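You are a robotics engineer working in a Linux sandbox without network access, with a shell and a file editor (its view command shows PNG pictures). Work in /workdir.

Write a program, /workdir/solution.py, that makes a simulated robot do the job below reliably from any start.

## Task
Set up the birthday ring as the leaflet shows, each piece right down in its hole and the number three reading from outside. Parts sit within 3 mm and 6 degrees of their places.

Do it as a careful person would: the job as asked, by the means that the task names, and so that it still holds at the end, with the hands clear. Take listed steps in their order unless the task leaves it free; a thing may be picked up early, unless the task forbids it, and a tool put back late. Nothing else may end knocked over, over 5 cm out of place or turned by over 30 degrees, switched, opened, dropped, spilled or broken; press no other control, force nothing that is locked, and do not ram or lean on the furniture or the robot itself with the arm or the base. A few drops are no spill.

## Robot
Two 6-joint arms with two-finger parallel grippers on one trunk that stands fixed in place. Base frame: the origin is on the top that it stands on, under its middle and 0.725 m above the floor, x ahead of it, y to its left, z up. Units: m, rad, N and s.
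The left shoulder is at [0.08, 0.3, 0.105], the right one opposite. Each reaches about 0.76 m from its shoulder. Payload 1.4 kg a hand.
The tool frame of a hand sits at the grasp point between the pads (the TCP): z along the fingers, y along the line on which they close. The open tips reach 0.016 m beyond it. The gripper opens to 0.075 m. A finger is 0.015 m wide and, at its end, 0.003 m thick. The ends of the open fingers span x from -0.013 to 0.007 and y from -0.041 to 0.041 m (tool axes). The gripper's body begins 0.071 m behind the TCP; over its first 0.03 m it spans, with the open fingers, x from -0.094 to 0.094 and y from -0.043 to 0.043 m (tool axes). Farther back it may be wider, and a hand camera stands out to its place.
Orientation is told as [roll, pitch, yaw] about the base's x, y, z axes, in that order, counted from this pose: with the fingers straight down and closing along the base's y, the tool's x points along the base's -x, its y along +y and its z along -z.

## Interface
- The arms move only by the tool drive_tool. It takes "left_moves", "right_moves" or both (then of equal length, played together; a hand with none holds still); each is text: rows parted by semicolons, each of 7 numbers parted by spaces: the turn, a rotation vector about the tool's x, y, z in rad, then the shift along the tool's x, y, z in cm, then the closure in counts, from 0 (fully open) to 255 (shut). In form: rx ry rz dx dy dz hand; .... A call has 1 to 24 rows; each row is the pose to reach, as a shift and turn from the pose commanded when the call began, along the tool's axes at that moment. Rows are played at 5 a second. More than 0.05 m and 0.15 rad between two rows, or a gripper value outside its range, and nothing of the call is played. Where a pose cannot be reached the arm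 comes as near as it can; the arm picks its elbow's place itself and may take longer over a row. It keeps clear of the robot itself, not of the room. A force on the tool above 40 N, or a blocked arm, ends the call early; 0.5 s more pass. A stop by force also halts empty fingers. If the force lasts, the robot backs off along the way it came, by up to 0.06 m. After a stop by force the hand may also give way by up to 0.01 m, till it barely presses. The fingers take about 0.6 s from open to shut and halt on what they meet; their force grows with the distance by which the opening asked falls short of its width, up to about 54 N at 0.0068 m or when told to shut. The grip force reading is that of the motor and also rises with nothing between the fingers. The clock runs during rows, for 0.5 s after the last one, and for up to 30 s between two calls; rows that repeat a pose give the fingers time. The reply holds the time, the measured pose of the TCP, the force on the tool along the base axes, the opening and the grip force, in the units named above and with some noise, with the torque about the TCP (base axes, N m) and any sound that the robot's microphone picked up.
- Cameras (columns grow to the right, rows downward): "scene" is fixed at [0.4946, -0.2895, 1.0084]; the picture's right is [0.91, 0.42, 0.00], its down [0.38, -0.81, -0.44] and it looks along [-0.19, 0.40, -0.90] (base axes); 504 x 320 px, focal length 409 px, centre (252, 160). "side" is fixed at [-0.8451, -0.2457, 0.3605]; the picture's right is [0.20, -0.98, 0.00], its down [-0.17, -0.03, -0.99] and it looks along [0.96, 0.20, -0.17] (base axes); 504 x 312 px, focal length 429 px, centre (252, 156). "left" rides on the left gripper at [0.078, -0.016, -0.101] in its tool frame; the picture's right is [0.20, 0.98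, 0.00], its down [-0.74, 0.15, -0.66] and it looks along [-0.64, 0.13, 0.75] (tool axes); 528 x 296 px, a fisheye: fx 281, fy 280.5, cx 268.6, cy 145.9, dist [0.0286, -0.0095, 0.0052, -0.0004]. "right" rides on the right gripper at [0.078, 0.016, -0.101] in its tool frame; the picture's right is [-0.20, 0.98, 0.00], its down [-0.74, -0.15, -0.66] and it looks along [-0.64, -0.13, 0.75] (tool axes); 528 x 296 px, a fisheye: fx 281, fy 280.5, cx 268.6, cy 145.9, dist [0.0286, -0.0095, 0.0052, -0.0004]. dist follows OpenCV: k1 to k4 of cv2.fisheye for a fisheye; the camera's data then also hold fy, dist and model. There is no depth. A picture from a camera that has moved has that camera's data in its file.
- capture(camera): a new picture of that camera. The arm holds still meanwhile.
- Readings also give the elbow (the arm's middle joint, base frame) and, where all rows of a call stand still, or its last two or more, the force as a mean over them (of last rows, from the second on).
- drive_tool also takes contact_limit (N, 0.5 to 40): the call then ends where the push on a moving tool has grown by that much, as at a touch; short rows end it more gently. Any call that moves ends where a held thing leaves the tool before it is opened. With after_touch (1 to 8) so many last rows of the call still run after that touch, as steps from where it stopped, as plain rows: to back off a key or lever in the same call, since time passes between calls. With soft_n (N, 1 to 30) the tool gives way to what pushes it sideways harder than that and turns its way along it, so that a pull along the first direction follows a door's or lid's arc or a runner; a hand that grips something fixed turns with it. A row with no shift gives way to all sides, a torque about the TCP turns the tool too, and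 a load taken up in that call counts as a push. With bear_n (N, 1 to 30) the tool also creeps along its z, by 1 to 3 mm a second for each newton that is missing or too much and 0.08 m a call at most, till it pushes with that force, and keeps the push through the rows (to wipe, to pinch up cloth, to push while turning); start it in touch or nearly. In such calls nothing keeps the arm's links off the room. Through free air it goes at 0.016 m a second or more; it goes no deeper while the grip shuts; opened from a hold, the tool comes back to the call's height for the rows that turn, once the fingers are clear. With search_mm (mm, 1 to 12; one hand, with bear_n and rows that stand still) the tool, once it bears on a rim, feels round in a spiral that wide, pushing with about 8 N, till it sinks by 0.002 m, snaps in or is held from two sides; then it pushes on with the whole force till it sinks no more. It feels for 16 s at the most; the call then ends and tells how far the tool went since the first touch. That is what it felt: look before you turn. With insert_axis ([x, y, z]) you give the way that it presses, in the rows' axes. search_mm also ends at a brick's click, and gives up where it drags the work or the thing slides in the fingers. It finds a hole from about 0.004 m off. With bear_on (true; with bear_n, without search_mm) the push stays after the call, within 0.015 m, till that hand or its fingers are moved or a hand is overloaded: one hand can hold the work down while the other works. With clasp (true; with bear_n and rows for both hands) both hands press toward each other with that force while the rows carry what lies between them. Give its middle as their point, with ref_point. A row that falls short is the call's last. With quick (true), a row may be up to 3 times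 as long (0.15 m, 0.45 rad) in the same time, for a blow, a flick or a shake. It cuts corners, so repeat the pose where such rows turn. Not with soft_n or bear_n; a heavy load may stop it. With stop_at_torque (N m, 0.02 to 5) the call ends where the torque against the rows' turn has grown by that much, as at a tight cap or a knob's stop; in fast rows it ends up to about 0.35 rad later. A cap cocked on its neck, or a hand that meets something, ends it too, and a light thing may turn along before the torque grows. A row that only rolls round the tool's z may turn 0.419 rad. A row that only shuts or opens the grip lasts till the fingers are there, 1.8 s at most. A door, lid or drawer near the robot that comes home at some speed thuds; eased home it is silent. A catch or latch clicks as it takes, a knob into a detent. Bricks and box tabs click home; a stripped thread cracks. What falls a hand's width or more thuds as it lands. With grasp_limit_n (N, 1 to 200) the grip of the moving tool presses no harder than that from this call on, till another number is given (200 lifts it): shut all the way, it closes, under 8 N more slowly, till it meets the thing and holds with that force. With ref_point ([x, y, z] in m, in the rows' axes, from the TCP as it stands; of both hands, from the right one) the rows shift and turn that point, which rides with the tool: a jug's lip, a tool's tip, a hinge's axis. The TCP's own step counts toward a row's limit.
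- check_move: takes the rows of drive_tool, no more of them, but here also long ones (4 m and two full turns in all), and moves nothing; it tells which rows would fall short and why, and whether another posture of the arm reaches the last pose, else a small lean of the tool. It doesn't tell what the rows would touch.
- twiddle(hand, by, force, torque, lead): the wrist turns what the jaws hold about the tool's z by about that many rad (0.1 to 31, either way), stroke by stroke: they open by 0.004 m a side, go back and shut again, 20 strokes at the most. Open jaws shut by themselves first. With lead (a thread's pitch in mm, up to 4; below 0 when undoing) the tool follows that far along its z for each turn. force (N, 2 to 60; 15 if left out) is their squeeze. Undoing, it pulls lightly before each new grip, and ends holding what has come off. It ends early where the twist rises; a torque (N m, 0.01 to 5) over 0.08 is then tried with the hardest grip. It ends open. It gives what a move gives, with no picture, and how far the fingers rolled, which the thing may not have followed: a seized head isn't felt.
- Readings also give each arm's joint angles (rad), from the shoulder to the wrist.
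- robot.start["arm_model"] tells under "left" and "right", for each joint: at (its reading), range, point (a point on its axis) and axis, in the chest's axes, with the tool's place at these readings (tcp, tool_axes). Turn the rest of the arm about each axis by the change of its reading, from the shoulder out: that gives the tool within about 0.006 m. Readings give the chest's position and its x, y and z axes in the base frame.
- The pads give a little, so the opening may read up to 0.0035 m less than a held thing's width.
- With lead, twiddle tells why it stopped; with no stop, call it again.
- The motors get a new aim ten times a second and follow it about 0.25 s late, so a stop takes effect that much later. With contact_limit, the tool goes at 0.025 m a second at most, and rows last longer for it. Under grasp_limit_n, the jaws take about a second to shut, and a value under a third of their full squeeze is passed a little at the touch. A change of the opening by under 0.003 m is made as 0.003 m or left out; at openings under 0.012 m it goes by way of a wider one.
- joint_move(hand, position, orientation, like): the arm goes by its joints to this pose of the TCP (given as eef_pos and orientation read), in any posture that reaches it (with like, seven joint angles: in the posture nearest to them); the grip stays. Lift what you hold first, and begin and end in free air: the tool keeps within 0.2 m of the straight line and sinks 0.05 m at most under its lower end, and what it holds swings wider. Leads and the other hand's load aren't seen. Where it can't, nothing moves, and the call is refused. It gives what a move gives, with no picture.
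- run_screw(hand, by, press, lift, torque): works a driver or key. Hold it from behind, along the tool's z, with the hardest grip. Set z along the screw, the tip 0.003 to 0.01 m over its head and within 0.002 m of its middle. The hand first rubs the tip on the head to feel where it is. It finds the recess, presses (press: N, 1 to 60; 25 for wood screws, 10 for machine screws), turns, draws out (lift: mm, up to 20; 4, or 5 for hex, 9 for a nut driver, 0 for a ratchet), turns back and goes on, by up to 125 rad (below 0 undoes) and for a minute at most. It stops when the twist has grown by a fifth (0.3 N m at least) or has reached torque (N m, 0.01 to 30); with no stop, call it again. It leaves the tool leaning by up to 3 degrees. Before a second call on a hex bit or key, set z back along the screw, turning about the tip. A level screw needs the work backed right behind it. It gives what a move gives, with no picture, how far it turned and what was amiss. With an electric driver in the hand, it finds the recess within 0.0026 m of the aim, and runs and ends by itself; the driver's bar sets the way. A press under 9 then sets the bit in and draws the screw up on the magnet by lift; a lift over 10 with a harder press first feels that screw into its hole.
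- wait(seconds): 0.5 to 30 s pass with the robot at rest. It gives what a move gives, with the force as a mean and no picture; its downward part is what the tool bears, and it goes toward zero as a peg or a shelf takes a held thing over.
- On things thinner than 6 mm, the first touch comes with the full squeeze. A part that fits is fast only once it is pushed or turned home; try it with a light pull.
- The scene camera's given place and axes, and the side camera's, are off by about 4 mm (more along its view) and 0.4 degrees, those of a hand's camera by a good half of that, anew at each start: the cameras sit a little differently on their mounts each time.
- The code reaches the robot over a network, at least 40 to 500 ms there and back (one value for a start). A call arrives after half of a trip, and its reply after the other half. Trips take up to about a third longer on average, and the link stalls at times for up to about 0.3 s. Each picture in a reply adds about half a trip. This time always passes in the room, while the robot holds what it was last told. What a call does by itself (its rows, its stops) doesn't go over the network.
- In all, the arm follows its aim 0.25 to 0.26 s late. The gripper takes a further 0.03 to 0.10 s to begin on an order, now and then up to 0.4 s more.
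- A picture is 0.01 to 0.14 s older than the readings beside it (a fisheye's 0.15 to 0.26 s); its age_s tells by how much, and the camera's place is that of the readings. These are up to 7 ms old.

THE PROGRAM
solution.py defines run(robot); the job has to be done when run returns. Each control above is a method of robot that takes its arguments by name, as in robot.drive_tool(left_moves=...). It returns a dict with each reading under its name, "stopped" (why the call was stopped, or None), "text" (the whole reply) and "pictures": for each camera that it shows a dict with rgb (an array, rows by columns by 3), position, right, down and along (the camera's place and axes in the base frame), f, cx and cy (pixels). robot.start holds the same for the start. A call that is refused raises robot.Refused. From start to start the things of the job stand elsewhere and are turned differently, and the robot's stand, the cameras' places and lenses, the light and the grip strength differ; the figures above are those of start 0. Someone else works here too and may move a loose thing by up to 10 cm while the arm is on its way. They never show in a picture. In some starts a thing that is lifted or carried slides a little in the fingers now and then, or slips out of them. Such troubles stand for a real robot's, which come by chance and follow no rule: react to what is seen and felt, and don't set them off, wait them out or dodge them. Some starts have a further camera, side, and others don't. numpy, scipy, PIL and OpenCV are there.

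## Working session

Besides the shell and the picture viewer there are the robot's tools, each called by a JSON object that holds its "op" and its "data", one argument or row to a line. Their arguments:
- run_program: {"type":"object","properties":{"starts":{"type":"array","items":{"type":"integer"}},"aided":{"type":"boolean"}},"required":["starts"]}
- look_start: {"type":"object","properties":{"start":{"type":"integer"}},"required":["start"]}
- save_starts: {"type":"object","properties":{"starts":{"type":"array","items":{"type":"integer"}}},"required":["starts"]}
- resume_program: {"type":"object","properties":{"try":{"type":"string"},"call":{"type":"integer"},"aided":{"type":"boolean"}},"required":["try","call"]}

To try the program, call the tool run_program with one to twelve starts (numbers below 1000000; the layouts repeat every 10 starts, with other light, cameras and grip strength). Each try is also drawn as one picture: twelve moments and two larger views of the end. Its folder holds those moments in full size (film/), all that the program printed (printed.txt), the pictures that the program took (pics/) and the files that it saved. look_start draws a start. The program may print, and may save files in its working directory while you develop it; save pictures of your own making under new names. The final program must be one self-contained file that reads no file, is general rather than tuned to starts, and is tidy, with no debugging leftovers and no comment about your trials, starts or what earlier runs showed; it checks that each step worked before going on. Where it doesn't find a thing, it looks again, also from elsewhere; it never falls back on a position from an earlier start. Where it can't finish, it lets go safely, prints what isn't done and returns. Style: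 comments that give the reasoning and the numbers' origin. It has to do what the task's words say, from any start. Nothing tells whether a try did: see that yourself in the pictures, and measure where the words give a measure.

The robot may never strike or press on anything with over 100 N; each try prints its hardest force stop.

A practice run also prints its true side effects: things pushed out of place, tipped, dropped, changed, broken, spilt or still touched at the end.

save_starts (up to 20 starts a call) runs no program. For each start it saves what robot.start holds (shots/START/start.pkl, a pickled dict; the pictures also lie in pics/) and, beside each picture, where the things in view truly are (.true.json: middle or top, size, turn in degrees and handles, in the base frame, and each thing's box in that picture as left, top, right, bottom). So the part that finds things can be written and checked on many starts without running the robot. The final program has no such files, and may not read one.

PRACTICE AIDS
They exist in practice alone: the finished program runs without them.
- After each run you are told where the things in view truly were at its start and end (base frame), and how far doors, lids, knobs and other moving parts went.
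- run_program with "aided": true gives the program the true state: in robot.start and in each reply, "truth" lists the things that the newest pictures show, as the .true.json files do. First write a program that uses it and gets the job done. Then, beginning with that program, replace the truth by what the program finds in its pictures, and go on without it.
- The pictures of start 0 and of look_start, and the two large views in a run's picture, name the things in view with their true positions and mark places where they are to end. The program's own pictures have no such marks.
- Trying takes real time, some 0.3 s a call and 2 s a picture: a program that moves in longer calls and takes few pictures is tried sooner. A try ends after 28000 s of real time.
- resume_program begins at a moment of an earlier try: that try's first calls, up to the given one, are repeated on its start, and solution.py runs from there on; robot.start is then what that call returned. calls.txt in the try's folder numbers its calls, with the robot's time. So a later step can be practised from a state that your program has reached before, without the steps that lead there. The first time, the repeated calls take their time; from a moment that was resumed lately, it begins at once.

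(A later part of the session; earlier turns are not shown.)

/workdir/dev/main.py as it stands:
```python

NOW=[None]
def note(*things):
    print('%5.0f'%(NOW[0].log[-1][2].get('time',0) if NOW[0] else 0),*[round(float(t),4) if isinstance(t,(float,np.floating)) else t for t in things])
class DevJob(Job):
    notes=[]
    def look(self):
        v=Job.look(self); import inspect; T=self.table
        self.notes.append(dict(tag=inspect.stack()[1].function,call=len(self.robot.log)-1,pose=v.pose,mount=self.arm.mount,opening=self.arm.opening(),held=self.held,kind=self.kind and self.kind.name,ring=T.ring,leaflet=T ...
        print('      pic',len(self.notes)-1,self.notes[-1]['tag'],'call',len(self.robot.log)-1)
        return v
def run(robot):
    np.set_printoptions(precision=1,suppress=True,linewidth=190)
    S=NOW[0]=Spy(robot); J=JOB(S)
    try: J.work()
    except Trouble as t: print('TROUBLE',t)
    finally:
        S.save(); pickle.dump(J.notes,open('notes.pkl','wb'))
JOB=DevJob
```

```bash
cd /workdir && wc -l src/*.py dev/main.py && cat src/50_job.py
```

```text
  226 src/10_base.py
   66 src/20_ring.py
  101 src/25_shapes.py
   32 src/26_kinds.py
   90 src/27_fit.py
  127 src/28_find.py
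   26 src/30_hand.py
  244 src/40_arm.py
   95 src/45_plan.py
  568 src/50_job.py
   19 dev/main.py
 1594 total


# ---------------------------------------------------------------- what is where

# How well a piece's pose is known before a fit (m, rad), where it stands loose.
STANDING = spread(0.008, 0.008, 0.004, deg(1.5), deg(1.5), deg(15))


def seat(kind, hole):
    """Where a piece belongs, in the ring's frame."""
    depth = HOLE_DEPTH + (CUP_DEPTH - HOLDER.height if kind.is_candle else 0)
    return hole_frame(hole) @ upright(-depth * UP, np.pi / 2)


def apart(first, second):
    """The level distance between two places."""
    return np.linalg.norm((first - second)[:2])


class Table:
    """What the cameras have shown of the things on the table."""

    def __init__(self, arms):
        self.arms = arms
        self.ring = self.leaflet = None
        self.done = []              # the steps (kind, hole) whose piece is in the ring
        self.loose = []             # (kind, pose) of the other pieces, as a hand camera last saw them

    def mouth(self, kind, hole):
        """The opening that takes a piece: a hole of the ring, or the cup of the holder in it."""
        return self.ring @ hole_frame(hole) @ frame((HOLDER.height - HOLE_DEPTH) * kind.is_candle * UP)

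    def seats(self):
        return [(kind, seat(kind, hole)) for kind, hole in self.done]

    def seated(self):
        return [(kind, self.ring @ pose) for kind, pose in self.seats()]

    def empty_holes(self):
        return sorted(set(range(6)) - {hole for _, hole in self.done})

    def obstacles(self, working, but=None):
        """Everything that a hand has to keep clear of, but for what stands at one place."""
        clouds = [apply(pose, kind.skin) for kind, pose in self.loose + self.seated()
                  if but is None or apart(pose[:3, 3], but) > 0.015]
        clouds += [MAST] + [ARM_FOOT + arm.base for arm in self.arms]
        clouds += [apply(arm.pose(), arm.skin(FULL_OPENING)) for arm in self.arms if arm is not working]
        if self.leaflet is not None:
            clouds.append(apply(self.leaflet, on_leaflet(np.r_[-0.55:0.55:45j], np.r_[0:1:30j])))
        return cKDTree(np.vstack(clouds))

    def in_range(self, place):
        """Could a piece be here? What shows on or behind the leaflet is print."""
        if self.leaflet is not None:
            across, behind, _ = apply(inv(self.leaflet), place)
            if abs(across) < 0.3 + behind and behind > -0.01:
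                return False
        return place[0] > -0.1 and any(0.1 < arm.distance(place) < 0.62 for arm in self.arms)

    def unhidden(self, view, place, things):
        """The part of a picture where neither the hand nor one of these things hides a place."""
        free, eye = view.free.copy(), view.pose[:3, 3]
        for kind, pose in things:
            if apart(pose[:3, 3], place) > 0.015 and apart(pose[:3, 3], eye) < apart(place, eye):
                free &= ~kind.seated.mask(view, inv(view.pose) @ pose, 2)
        return free

    def fit_ring(self, view, guess, reaches=(8, 5, 3, 2, 2)):
        pose, free = inv(view.pose) @ guess, view.free.copy()
        for kind, place in self.seats():
            free &= ~kind.seated.mask(view, pose @ place, 4)
        return fit_ring(view, pose, self.empty_holes(), free, reaches)

    def find_ring(self, view, around, reach):
        """The fit of the ring in a picture, or None. A true one has over half its outline on
        edges, other round things a third."""
        yaw = 0.0 if self.ring is None else bearing(self.ring[:, 0])
        for centre in ring_centres(view, around, reach):
            guess, score = ring_turn(view, upright(centre, yaw), self.empty_holes(), self.seats())
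            fit = self.fit_ring(view, guess, (8, 5, 3, 2, 2) if view.fisheye else (3, 2, 2))
            if score > 0.3 and fit[2] > 0.55:
                return fit
        return None

    def candidates(self, view, kind):
        """(match, pose) of what looks like a loose piece of this kind, the best first."""
        def wanted(place):
            return (self.in_range(place) and apart(place, view.pose[:3, 3]) < (0.4 if view.fisheye else np.inf)
                    and all(apart(place, pose[:3, 3]) > 0.025 for other, pose in self.seated()
                            if other.colour == kind.colour))

        rests = [(kind.waiting, upright(TRAY_FLOOR * UP, yaw)) for yaw in ([0] if kind.is_round else deg(np.r_[0:360:20]))]
        return [entry for entry in sightings(view, kind, rests, wanted)[:6] if entry[0] > 0.7 * kind.least_match]

    def take_stock(self, view):
        """Note the loose pieces that a hand's picture shows, and give them."""
        seen, to_camera = [], inv(view.pose)
        for kind in dict(step for step in STEPS if step not in self.done):
            for _, pose in self.candidates(view, kind):
                local, _, share = fit_shape(view, kind.waiting, kind.colour, to_camera @ pose, STANDING, view.free)
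                pose = view.pose @ local
                # True pieces have 0.7 of their outline and more on edges, look-alikes under 0.6.
                if (share > 0.66 and match(view, kind.waiting, kind.colour, local) > kind.least_match
                        and all(apart(pose[:3, 3], place[:3, 3]) > 0.02 for other, place in seen if other is kind)):
                    seen.append((kind, pose))

        def still_there(kind, pose):
            if any(other is kind and apart(pose[:3, 3], place[:3, 3]) < 0.025 for other, place in seen):
                return False
            hidden = view.shows(view.project(apply(pose, kind.waiting.core))).mean() < 0.8
            nearby = to_camera @ grid(pose, span(0.012, 0.004), span(0.012, 0.004))
            return hidden or colour_cover(view, kind.waiting, kind.colour, nearby, view.free).max() > 0.15

        self.loose = seen + [entry for entry in self.loose if still_there(*entry)]
        return seen

    def off_seat(self, view, ring, kind, hole):
        """How a piece lies off its seat (six numbers), or None where the picture doesn't show it.
        The ring's pose is in the camera's axes."""
        right = ring @ seat(kind, hole)
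        free = self.unhidden(view, (view.pose @ right)[:3, 3], self.seated())
        if view.shows(view.pixel(apply(right, kind.seated.core)), free).mean() < 0.6:
            return None
        # It may stand higher in its hole, and the three may face any way.
        yaws = [0] if kind.is_round else deg(np.r_[-180:180:10])
        guesses = np.array([right @ upright(rise * UP, yaw) for rise in np.r_[0:0.016:0.002] for yaw in yaws])
        guess = guesses[np.argmax(colour_cover(view, kind.seated, kind.colour, guesses, free))]
        stiffness = spread(0.001, 0.001, 0.005, deg(2), deg(2), deg(10))
        fits = [fit_shape(view, kind.seated, kind.colour, start, stiffness, free, slide=4) for start in (right, guess)]
        local, _, share = fits[fits[1][2] > fits[0][2] + 0.1]
        off = gap(right, local)
        off[5] *= not kind.is_round
        note("seat", kind.name, round(share, 2), off[:3] * 1e3, np.degrees(off[3:]))
        return off if share > 0.55 else None


# ---------------------------------------------------------------- the job

# A seated candle with its wick is the tallest thing on the table, 0.115 m. The arm sags up to 1 cm.
CARRY_HEIGHT = 0.135
# Where the foot is aimed, try by try, from the middle of the hole (mm, toward its high side and across).
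AIMS = [(1.2, 0), (1.2, 0), (2.4, 0), (1.2, 1.2), (1.2, -1.2), (0, 0), (2.4, 1.2), (2.4, -1.2), (3.6, 0), (-1, 0)]
TWIST = deg(3.5)


class Job:
    def __init__(self, robot):
        self.robot = robot
        self.arms = [Arm(robot, side) for side in ("left", "right")]
        self.table = Table(self.arms)
        self.arm = None                         # the one that works
        self.placing = 0                        # counts up whenever the ring has moved
        self.kind = self.held = None            # what the hand holds, and its pose in the tool's axes
        self.mouth = self.turn = self.spin = None

    # ---- getting about

    def check(self, stopped):
        if stopped:
            raise Trouble(f"the arm was stopped: {stopped}")

    def travel(self, goal, opening=None):
        hang = FINGERTIP[2] + (0 if self.held is None else self.kind.tip)
        closure = None if opening is None else closure_for(opening)
        self.check(self.arm.move(*self.arm.route(goal, CARRY_HEIGHT + hang), rest=2, closure=closure))

    def go_look(self, place, **wish):
        """Take the hand's camera to where it sees a place; false if there is no such pose."""
        hand = self.arm.skin(FULL_OPENING)
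        if self.held is not None:
            hand = np.vstack([hand, apply(self.held, self.kind.skin)])
        pose = viewpoint(self.arm, hand, place, self.table.obstacles(self.arm), **wish)
        if pose is not None:
            self.travel(pose, FULL_OPENING if self.held is None else None)
        return pose is not None

    def park(self, arm):
        """Draw an arm in and swing it to its own side."""
        outward = np.sign(arm.base[1]) * deg(35)
        goal = hand_pose(arm.base + 0.26 * heading(outward) + 0.19 * UP, outward, deg(15))
        self.check(arm.move(*arm.route(goal, goal[2, 3])))

    def use_arm(self, *places):
        """Work with the arm that is nearer to these places; keep the same one while it reaches."""
        def stretch(arm):
            return max(arm.distance(place) for place in places)

        if self.arm is None or stretch(self.arm) > 0.57:
            self.arm = min(self.arms, key=stretch)
        for arm in self.arms:
            if arm is not self.arm and any(apart(arm.pose()[:3, 3], place) < 0.2 for place in places):
                self.park(arm)
        if not self.arm.sights:
            self.calibrate()

    def calibrate(self):
        """The fingers tell where the camera sits. Four sights of the ring, from postures as unlike
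        as may be, tell the joints' errors."""
        for turn, tilt in ((0, 15), (-60, 5), (50, 15), (0, 0)):
            self.view_ring(turn=deg(turn), tilt=deg(tilt))

    # ---- looking

    def look(self):
        view = self.arm.look()
        view.past_fingers = view.free
        if self.held is not None:
            view.free = view.free & ~self.kind.shape.mask(view, inv(self.arm.mount) @ self.held, 3)
        return view

    def scene(self):
        return View(self.robot.capture(camera="scene")["pictures"]["scene"])

    def ring_from_afar(self):
        """Find the ring with the scene camera; if an arm hides it, with the arms out of the way."""
        table = self.table
        for arm in [None] + sorted(self.arms, key=lambda arm: arm is not self.arm):
            if arm:
                self.park(arm)
            view = self.scene()
            fit = table.find_ring(view, [0.3, 0], 0.6)
            if fit:
                # That camera judges distance poorly; the table's level gives it better.
                middle = view.on_level(view.pixel(apply(fit[0], RING_TOP * UP)), RING_TOP)
                table.ring = upright(middle * [1, 1, 0], bearing((view.pose @ fit[0])[:, 0]))
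                if table.leaflet is None:
                    table.leaflet = find_leaflet(view, table.ring)
                self.placing += 1
                return
        raise Trouble("the ring is not to be seen")

    def view_ring(self, turn=0.0, tilt=deg(5)):
        """Look at the whole ring with the working hand, and learn from it. Gives the picture
        and the ring's pose in its camera's axes."""
        table = self.table
        for aside in deg([0, 40, -40]):
            if self.go_look(table.ring[:3, 3], turn=turn + aside, tilt=tilt):
                view = self.look()
                fit = table.find_ring(view, table.ring[:3, 3], 0.13)
                if fit:
                    moved = gap(table.ring, view.pose @ fit[0])
                    note("ring", round(fit[2], 2), moved[:3] * 1e3, np.degrees(moved[3:]))
                    # A calibrated arm sees it within 4 mm of where it was, any arm within 35.
                    limit = 0.004 if len(self.arm.sights) >= 4 else 0.035
                    self.placing += np.linalg.norm(moved[:2]) > limit or abs(moved[5]) > limit / RING_OUTER
                    table.ring = self.arm.learn(view, fit[0], fit[1], self.placing)
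                    return view, fit[0]
            self.ring_from_afar()
        raise Trouble("the hand's camera does not find the ring")

    def places_to_search(self, kind):
        """(place, the hand's turn): where the piece was last seen, what looks like it from afar,
        these again from other sides, and then all round the ring."""
        table = self.table
        places = sorted((pose[:3, 3] for other, pose in table.loose if other is kind), key=self.arm.distance)
        yield from product(places, [0.0])
        for hidden in (False, True):
            if hidden:
                self.park(self.arm)
            view = self.scene()
            # The small pieces hardly show from afar, but they share a tray with two bright candles.
            for other in [kind] + [BLUE, RED] * (kind.is_candle or kind is HOLDERS):
                for _, pose in table.candidates(view, other)[:2]:
                    if all(apart(pose[:3, 3], place) > 0.04 for place in places):
                        places.append(pose[:3, 3])
                        yield pose[:3, 3], 0.0
        yield from product(places, deg([50, -50]))
        for distance, turn in product((0.42, 0.27), deg([0, 30, -30, 60, -60])):
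            place = self.arm.base + distance * heading(self.arm.radial(table.ring[:3, 3]) + turn)
            if table.in_range(place):
                yield place, 0.0

    def find(self, kind):
        """Look with a hand's camera till it shows a piece of this kind; gives the nearest one."""
        for place, turn in self.places_to_search(kind):
            self.use_arm(place, self.table.ring[:3, 3])
            if self.go_look(place, turn=turn):
                found = [pose for other, pose in self.table.take_stock(self.look()) if other is kind]
                if found:
                    return min(found, key=lambda pose: self.arm.distance(pose[:3, 3]))
        raise Trouble(f"no {kind.name} is to be seen")

    def find_front(self):
        """Number the holes from the front: that is the side from which the three reads in its rack."""
        table = self.table
        three = self.find(NUMBER)
        # Seen edge on, it could be taken for its mirror image: look at its face or its back.
        turn = wrap(bearing(three[:, 1]) - self.arm.radial(three[:3, 3]), np.pi)
        if abs(turn) > deg(50) and self.go_look(three[:3, 3], turn=turn):
            three = next((pose for kind, pose in table.take_stock(self.look()) if kind is NUMBER), three)
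        holes = np.round(wrap(bearing(-three[:, 1]) - bearing(table.ring[:, 0])) / (np.pi / 3))
        table.ring = table.ring @ upright([0, 0, 0], holes * np.pi / 3)
        self.placing += 1

    # ---- taking a piece

    def hand_yaws(self, kind, piece):
        """A round piece can be taken from any side; the three by its faces."""
        return self.arm.radial(piece[:3, 3]) + TURNS if kind.is_round else bearing(piece[:, 0]) + np.array([0, np.pi])

    def plan(self, kind, piece, hole):
        """The hand's yaw and tilt for taking a piece, such that it can also be put in its hole."""
        mouth = self.table.mouth(kind, hole)
        round_piece, round_hole = (self.table.obstacles(self.arm, but=pose[:3, 3]) for pose in (piece, mouth))
        yaws, plans = self.hand_yaws(kind, piece), []
        for tilt, choice in product(deg([10, 15, 20, 25, 30]), [yaws] if kind.is_round else yaws[:, None]):
            pick = plan_pick(self.arm, kind, piece, tilt, round_piece, choice)
            if pick:
                held = inv(upright(piece[:3, 3], pick[1]) @ grasp(kind, tilt)) @ piece
                place = plan_place(self.arm, kind, held, mouth, round_hole)
                if place:
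                    plans.append((pick[0] + place[0] + ((tilt - deg(15)) / deg(7)) ** 2, pick[1], tilt))
        if not plans:
            raise Trouble(f"the {kind.name} or its hole is out of reach")
        note("plan", round(min(plans)[0], 1), np.degrees([wrap(min(plans)[1] - self.arm.radial(piece[:3, 3])), min(plans)[2]]))
        return min(plans)[1:]

    def take_hold(self, kind, shape, piece, yaw, tilt):
        """Come down on an upright piece in stages, looking at it anew from each, and grip it."""
        arm = self.arm
        piece = upright(piece[:3, 3], yaw if kind.is_round else bearing(piece[:, 0]))
        hand = upright([0, 0, 0], yaw - bearing(piece[:, 0])) @ grasp(kind, tilt)
        rise = max(0.04, kind.shape.height + 0.012 - kind.tip)
        self.travel(arm.within_reach(shifted(piece @ hand, rise * UP - 0.015 * heading(yaw))), kind.opening)
        for height in (0.022, 0, 0, 0, 0, None):
            view = self.look()
            free, guess = self.table.unhidden(view, piece[:3, 3], self.table.loose), inv(view.pose) @ piece
            nearby = inv(view.pose) @ grid(piece, span(0.012, 0.001), span(0.012, 0.001))
            start = nearby[np.argmax(colour_cover(view, shape, kind.colour, nearby, free))] if height else None
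            local, _, share = fit_shape(view, shape, kind.colour, guess, STANDING, free, start)
            if share < 0.55:
                raise Trouble(f"the {kind.name} is no longer where it was")
            seen = view.pose @ local
            if kind.is_round:
                seen = seen @ upright([0, 0, 0], yaw - bearing(seen[:, 0]))
            piece = upright(seen[:3, 3], bearing(seen[:, 0]))
            off = gap(piece @ hand, arm.pose())
            note("pick", kind.name, share, piece[:3, 3] * 1e3, off[:3] * 1e3, np.degrees(off[3:]))
            if np.all(np.abs(off[:3]) < [0.002, 0.0018, 0.002]) or height is None:
                break
            if height:
                self.check(arm.move(shifted(piece @ hand, (height + 0.01) * UP), speed=0.3))
            if np.linalg.norm(off[:3]) > 0.01:
                self.check(arm.follow(shifted(piece @ hand, (height + 0.005) * UP)))
                self.check(arm.follow(shifted(piece @ hand, height * UP)))
            else:
                self.steer(frame(piece[:3, 3], (piece @ hand)[:3, :3]), inv(piece @ hand) @ piece, 0.001)
        held = inv(arm.pose()) @ seen
        arm.grip(0)
        width = arm.opening()
        if abs(width - kind.width) > 0.004:
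            arm.grip(kind.opening)
            raise Trouble(f"the grip on the {kind.name} reads {width:.4f} m")
        held[1, 3] -= apply(held, kind.tip * UP)[1]          # the fingers have centred it
        self.table.loose = [entry for entry in self.table.loose if apart(entry[1][:3, 3], piece[:3, 3]) > 0.02]
        self.kind, self.held = kind, held

    def steer(self, goal, carried, within):
        """Bring a frame that rides with the tool to the goal's origin, within so much along the
        goal's axes. Each move ends some tenths of a millimetre off, by chance, so small steps go
        on till one ends well."""
        for count in range(16):
            error = -(inv(goal) @ self.arm.pose() @ carried)[:3, 3]
            if np.all(np.abs(error) < np.multiply(within, 1 + count / 16)):
                break
            self.check(self.arm.play([shifted(self.arm.command, goal[:3, :3] @ (0.6 * error).clip(-0.0008, 0.0008))]))
        note("steer", count, -error * 1e3)

    def draw_out(self):
        """Lift straight out of a hole, in steps so that the tool's drift is taken back each time."""
        start = self.arm.pose()
        for height in (0.008, 0.016, 0.035):
            self.check(self.arm.follow(shifted(start, height * UP), speed=0.1 if height < 0.02 else 0.2))

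    def sight_held(self, view):
        """Measure how the piece lies in the fingers: it may have slid or turned between them."""
        kind, to_camera = self.kind, inv(self.arm.mount)
        pinch = apply(inv(self.held), FINGERTIP)
        stiffness = about(pinch, spread(0.0015, 0.0007, 0.0015, deg(2), deg(3), deg(2)))
        local, _, share = fit_shape(view, kind.shape, kind.colour, to_camera @ self.held, stiffness, view.past_fingers)
        moved = gap(self.held, self.arm.mount @ local)
        note("held", round(share, 2), moved[:3] * 1e3, np.degrees(moved[3:]), self.arm.opening() * 1e3)
        if share < 0.5 or self.arm.opening() < kind.width - 0.006:
            raise Trouble(f"the {kind.name} is not in the fingers as it should be")
        self.held = self.arm.mount @ local
        view.free = view.past_fingers & ~kind.shape.mask(view, local, 3)

    # ---- putting it in

    def over(self, offset, angle=0.0, twist=0.0):
        """The tool's pose with the held piece's foot at this offset from the mouth."""
        return leaning(self.mouth, self.spin + twist, offset, angle) @ inv(self.held)

    def foot(self):
        return (inv(self.mouth) @ self.arm.pose() @ self.held)[:3, 3]

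    def carry(self, hole):
        """Bring the held piece over its hole, by way of a new look at the ring."""
        self.sight_held(self.view_ring()[0])
        mouth = self.table.mouth(self.kind, hole)
        plan = plan_place(self.arm, self.kind, self.held, mouth, self.table.obstacles(self.arm, but=mouth[:3, 3]))
        if plan is None:
            raise Trouble(f"the hole for the {self.kind.name} is out of reach")
        self.turn, self.spin = plan[1]
        self.mouth = mouth @ upright([0, 0, 0], self.turn)
        note("place plan", plan[0], np.degrees([wrap(forward(self.over(UP * 0)) - self.arm.radial(mouth[:3, 3])), wrap(self.spin)]))
        self.travel(self.over(0.035 * UP, LEAN))

    def sight_mouth(self, view, hole):
        """Measure the mouth in a close picture: from the ring, and for a candle from its holder."""
        guess = inv(view.pose) @ self.table.ring
        local, information, share = self.table.fit_ring(view, self.table.ring)
        known = spread(0.003, 0.003, 0.0015, deg(0.4), deg(0.4), deg(2))
        local = guess @ nudge(np.linalg.solve(information + known, information @ gap(guess, local)))
        mouth, cup_share = local @ hole_frame(hole), 1.0
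        if self.kind.is_candle:
            stiffness = spread(0.0015, 0.0015, 0.0005, deg(1), deg(1), 0.01)
            holder, _, cup_share = fit_shape(view, HOLDERS.seated, "yellow", mouth @ frame(-HOLE_DEPTH * UP),
                                             stiffness, view.free, slide=6)
            mouth = frame(apply(holder, HOLDER.height * UP), mouth[:3, :3])
        before, self.mouth = self.mouth, view.pose @ mouth @ upright([0, 0, 0], self.turn)
        note("mouth", round(share, 2), round(cup_share, 2), gap(before, self.mouth)[:3] * 1e3, "foot", self.foot() * 1e3)
        if min(share, cup_share) < 0.45:
            raise Trouble("the hole is not where it was")
        self.table.ring = view.pose @ local

    def hover(self, hole, aim):
        """Bring the leaning foot to a millimetre over the mouth. The piece is measured while it is
        well clear, where the hole's dark edge can't be taken for its own."""
        arm, low = self.arm, self.kind.foot_radius * np.sin(LEAN)
        self.check(arm.move(self.over(aim + 0.03 * UP, LEAN), speed=0.5))
        self.check(arm.move(self.over(aim + 0.018 * UP, LEAN), speed=0.15, rest=2))
        view = self.look()
        self.sight_held(view)
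        self.sight_mouth(view, hole)
        for height in (0.008, 0.003):
            self.check(arm.follow(self.over(aim + (low + height) * UP, LEAN), speed=0.08))
        self.sight_mouth(self.look(), hole)
        self.steer(self.mouth @ frame(aim + (low + 0.0012) * UP), self.held, [0.0005, 0.0004, 0.0008])

    def twisting(self, start, end, angles=(0, 0), rows=12):
        """Command the foot from one offset to another while the piece twists to and fro about its
        own axis: a sliding contact gives way to a small push where a resting one sticks."""
        shares = np.linspace(0, 1, rows)
        twists = np.r_[np.resize([TWIST, TWIST, -TWIST, -TWIST], rows - 1), 0]
        self.arm.trace([self.over(start + share * (end - start), np.interp(share, [0, 1], angles), twist)
                        for share, twist in zip(shares, twists)])
        note(" twisted", self.foot() * 1e3, self.arm.reading("ft_force"))

    def work_in(self, aim):
        """Set the foot's low edge in the hole, draw it against the wall there, which centres it,
        and bring the piece upright. The soft arm turns each millimetre beyond a touch into
        about 2 N. True if the foot has gone in."""
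        self.arm.take_lead()
        start = self.foot()
        pressed = np.r_[start[:2], -0.003]
        self.arm.trace([self.over(start + share * (pressed - start), LEAN) for share in (0.3, 0.6, 1, 1)])
        note(" pressed", self.foot() * 1e3)
        drawn, upright_in = pressed + [-0.005, 0, -0.002], pressed - aim + [-0.001, 0, -0.006]
        self.twisting(pressed, drawn, (LEAN, LEAN))
        self.twisting(drawn, upright_in, (LEAN, 0))
        return self.foot()[2] < -0.0035

    def push_home(self):
        """Push on to 5 mm beyond the floor of the hole. True if the foot has come down on it."""
        self.twisting(self.foot(), -(self.kind.depth + 0.005) * UP, rows=9)
        return self.foot()[2] < 0.002 - self.kind.depth

    def ease(self):
        """Stop pressing."""
        self.arm.play([self.arm.read_pose()] * 2)

    def insert(self, hole):
        self.carry(hole)
        for along, across in AIMS:
            aim = np.array([along, across, 0]) / 1000
            self.hover(hole, aim)
            if self.work_in(aim) and self.push_home():
                return
            self.ease()
            self.draw_out()
        raise Trouble(f"the {self.kind.name} does not go into its hole")

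    def release(self):
        """Open a centimetre a side and rise till the fingertips are over the piece."""
        arm, kind = self.arm, self.kind
        self.ease()
        arm.grip(kind.width + 0.02)
        self.kind = self.held = None
        start = arm.pose()
        self.check(arm.follow(shifted(start, 0.015 * UP)))
        self.check(arm.follow(arm.within_reach(shifted(start, max(0.04, kind.shape.height - kind.tip + 0.015) * UP)), speed=0.3))

    # ---- checking

    def inspect(self, steps, view=None):
        """How the pieces of these steps lie off their seats; None for one that isn't there.
        What one picture doesn't show well is looked at from other sides."""
        found = dict.fromkeys(steps)
        for turn in deg([0, 60, -60]):
            for step in steps:
                if found[step] is None:
                    view, ring = (view, ring) if view else self.view_ring(turn=turn)
                    found[step] = self.table.off_seat(view, ring, *step)
            view = None
        return found

    def mend(self, kind, hole, off):
        """Take hold of a piece that stands too high or faces wrongly, turn it and push it down."""
        piece = self.table.ring @ seat(kind, hole) @ nudge(off)
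        obstacles = self.table.obstacles(self.arm, but=piece[:3, 3])
        # What the wrist can't turn at one go is left for the next grip.
        for twist, tilt in product(-off[5] * np.array([1, 0.5]), deg([15, 10, 25])):
            plan = plan_pick(self.arm, kind, piece, tilt, obstacles, self.hand_yaws(kind, piece), twist)
            if plan:
                break
        else:
            raise Trouble(f"the {kind.name} can't be reached in its hole")
        self.take_hold(kind, kind.seated, piece, plan[1], tilt)
        self.mouth, self.spin = self.arm.pose() @ self.held @ frame((kind.depth - off[2]) * UP), 0.0
        self.arm.take_lead()
        foot = self.foot()
        self.arm.trace([self.over(foot, 0, share * twist) for share in np.linspace(0, 1, 3 + int(abs(twist) / deg(4)))])
        self.spin = twist
        self.push_home()
        self.release()

    def is_right(self, off):
        """Within half of what the task allows: 3 mm and 6 degrees."""
        return off is not None and off[2] < 0.002 and abs(off[5]) < deg(3)

    def place(self, kind, hole):
        piece = self.find(kind)
        self.use_arm(piece[:3, 3], self.table.mouth(kind, hole)[:3, 3])
        self.take_hold(kind, kind.waiting, piece, *self.plan(kind, piece, hole))
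        self.draw_out()
        self.insert(hole)
        self.release()
        self.table.done.append((kind, hole))
        for _ in range(4):
            view = self.look()
            off = self.table.off_seat(view, self.table.fit_ring(view, self.table.ring)[0], kind, hole)
            if not self.is_right(off):
                off = self.inspect([(kind, hole)])[kind, hole]
            if self.is_right(off):
                return
            if off is None:
                self.table.done.remove((kind, hole))
                raise Trouble(f"the {kind.name} is not in its hole")
            self.mend(kind, hole, off)

    def work(self):
        self.ring_from_afar()
        self.use_arm(self.table.ring[:3, 3])
        self.find_front()
        for kind, hole in STEPS:
            for attempt in range(3):
                try:
                    self.place(kind, hole)
                    break
                except Trouble as trouble:
                    print(trouble)
                    if self.held is not None:
                        raise
            else:
                raise Trouble("gave up")
        note("final", [self.is_right(off) for off in self.inspect(STEPS[3:]).values()])
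        self.park(self.arm)
```

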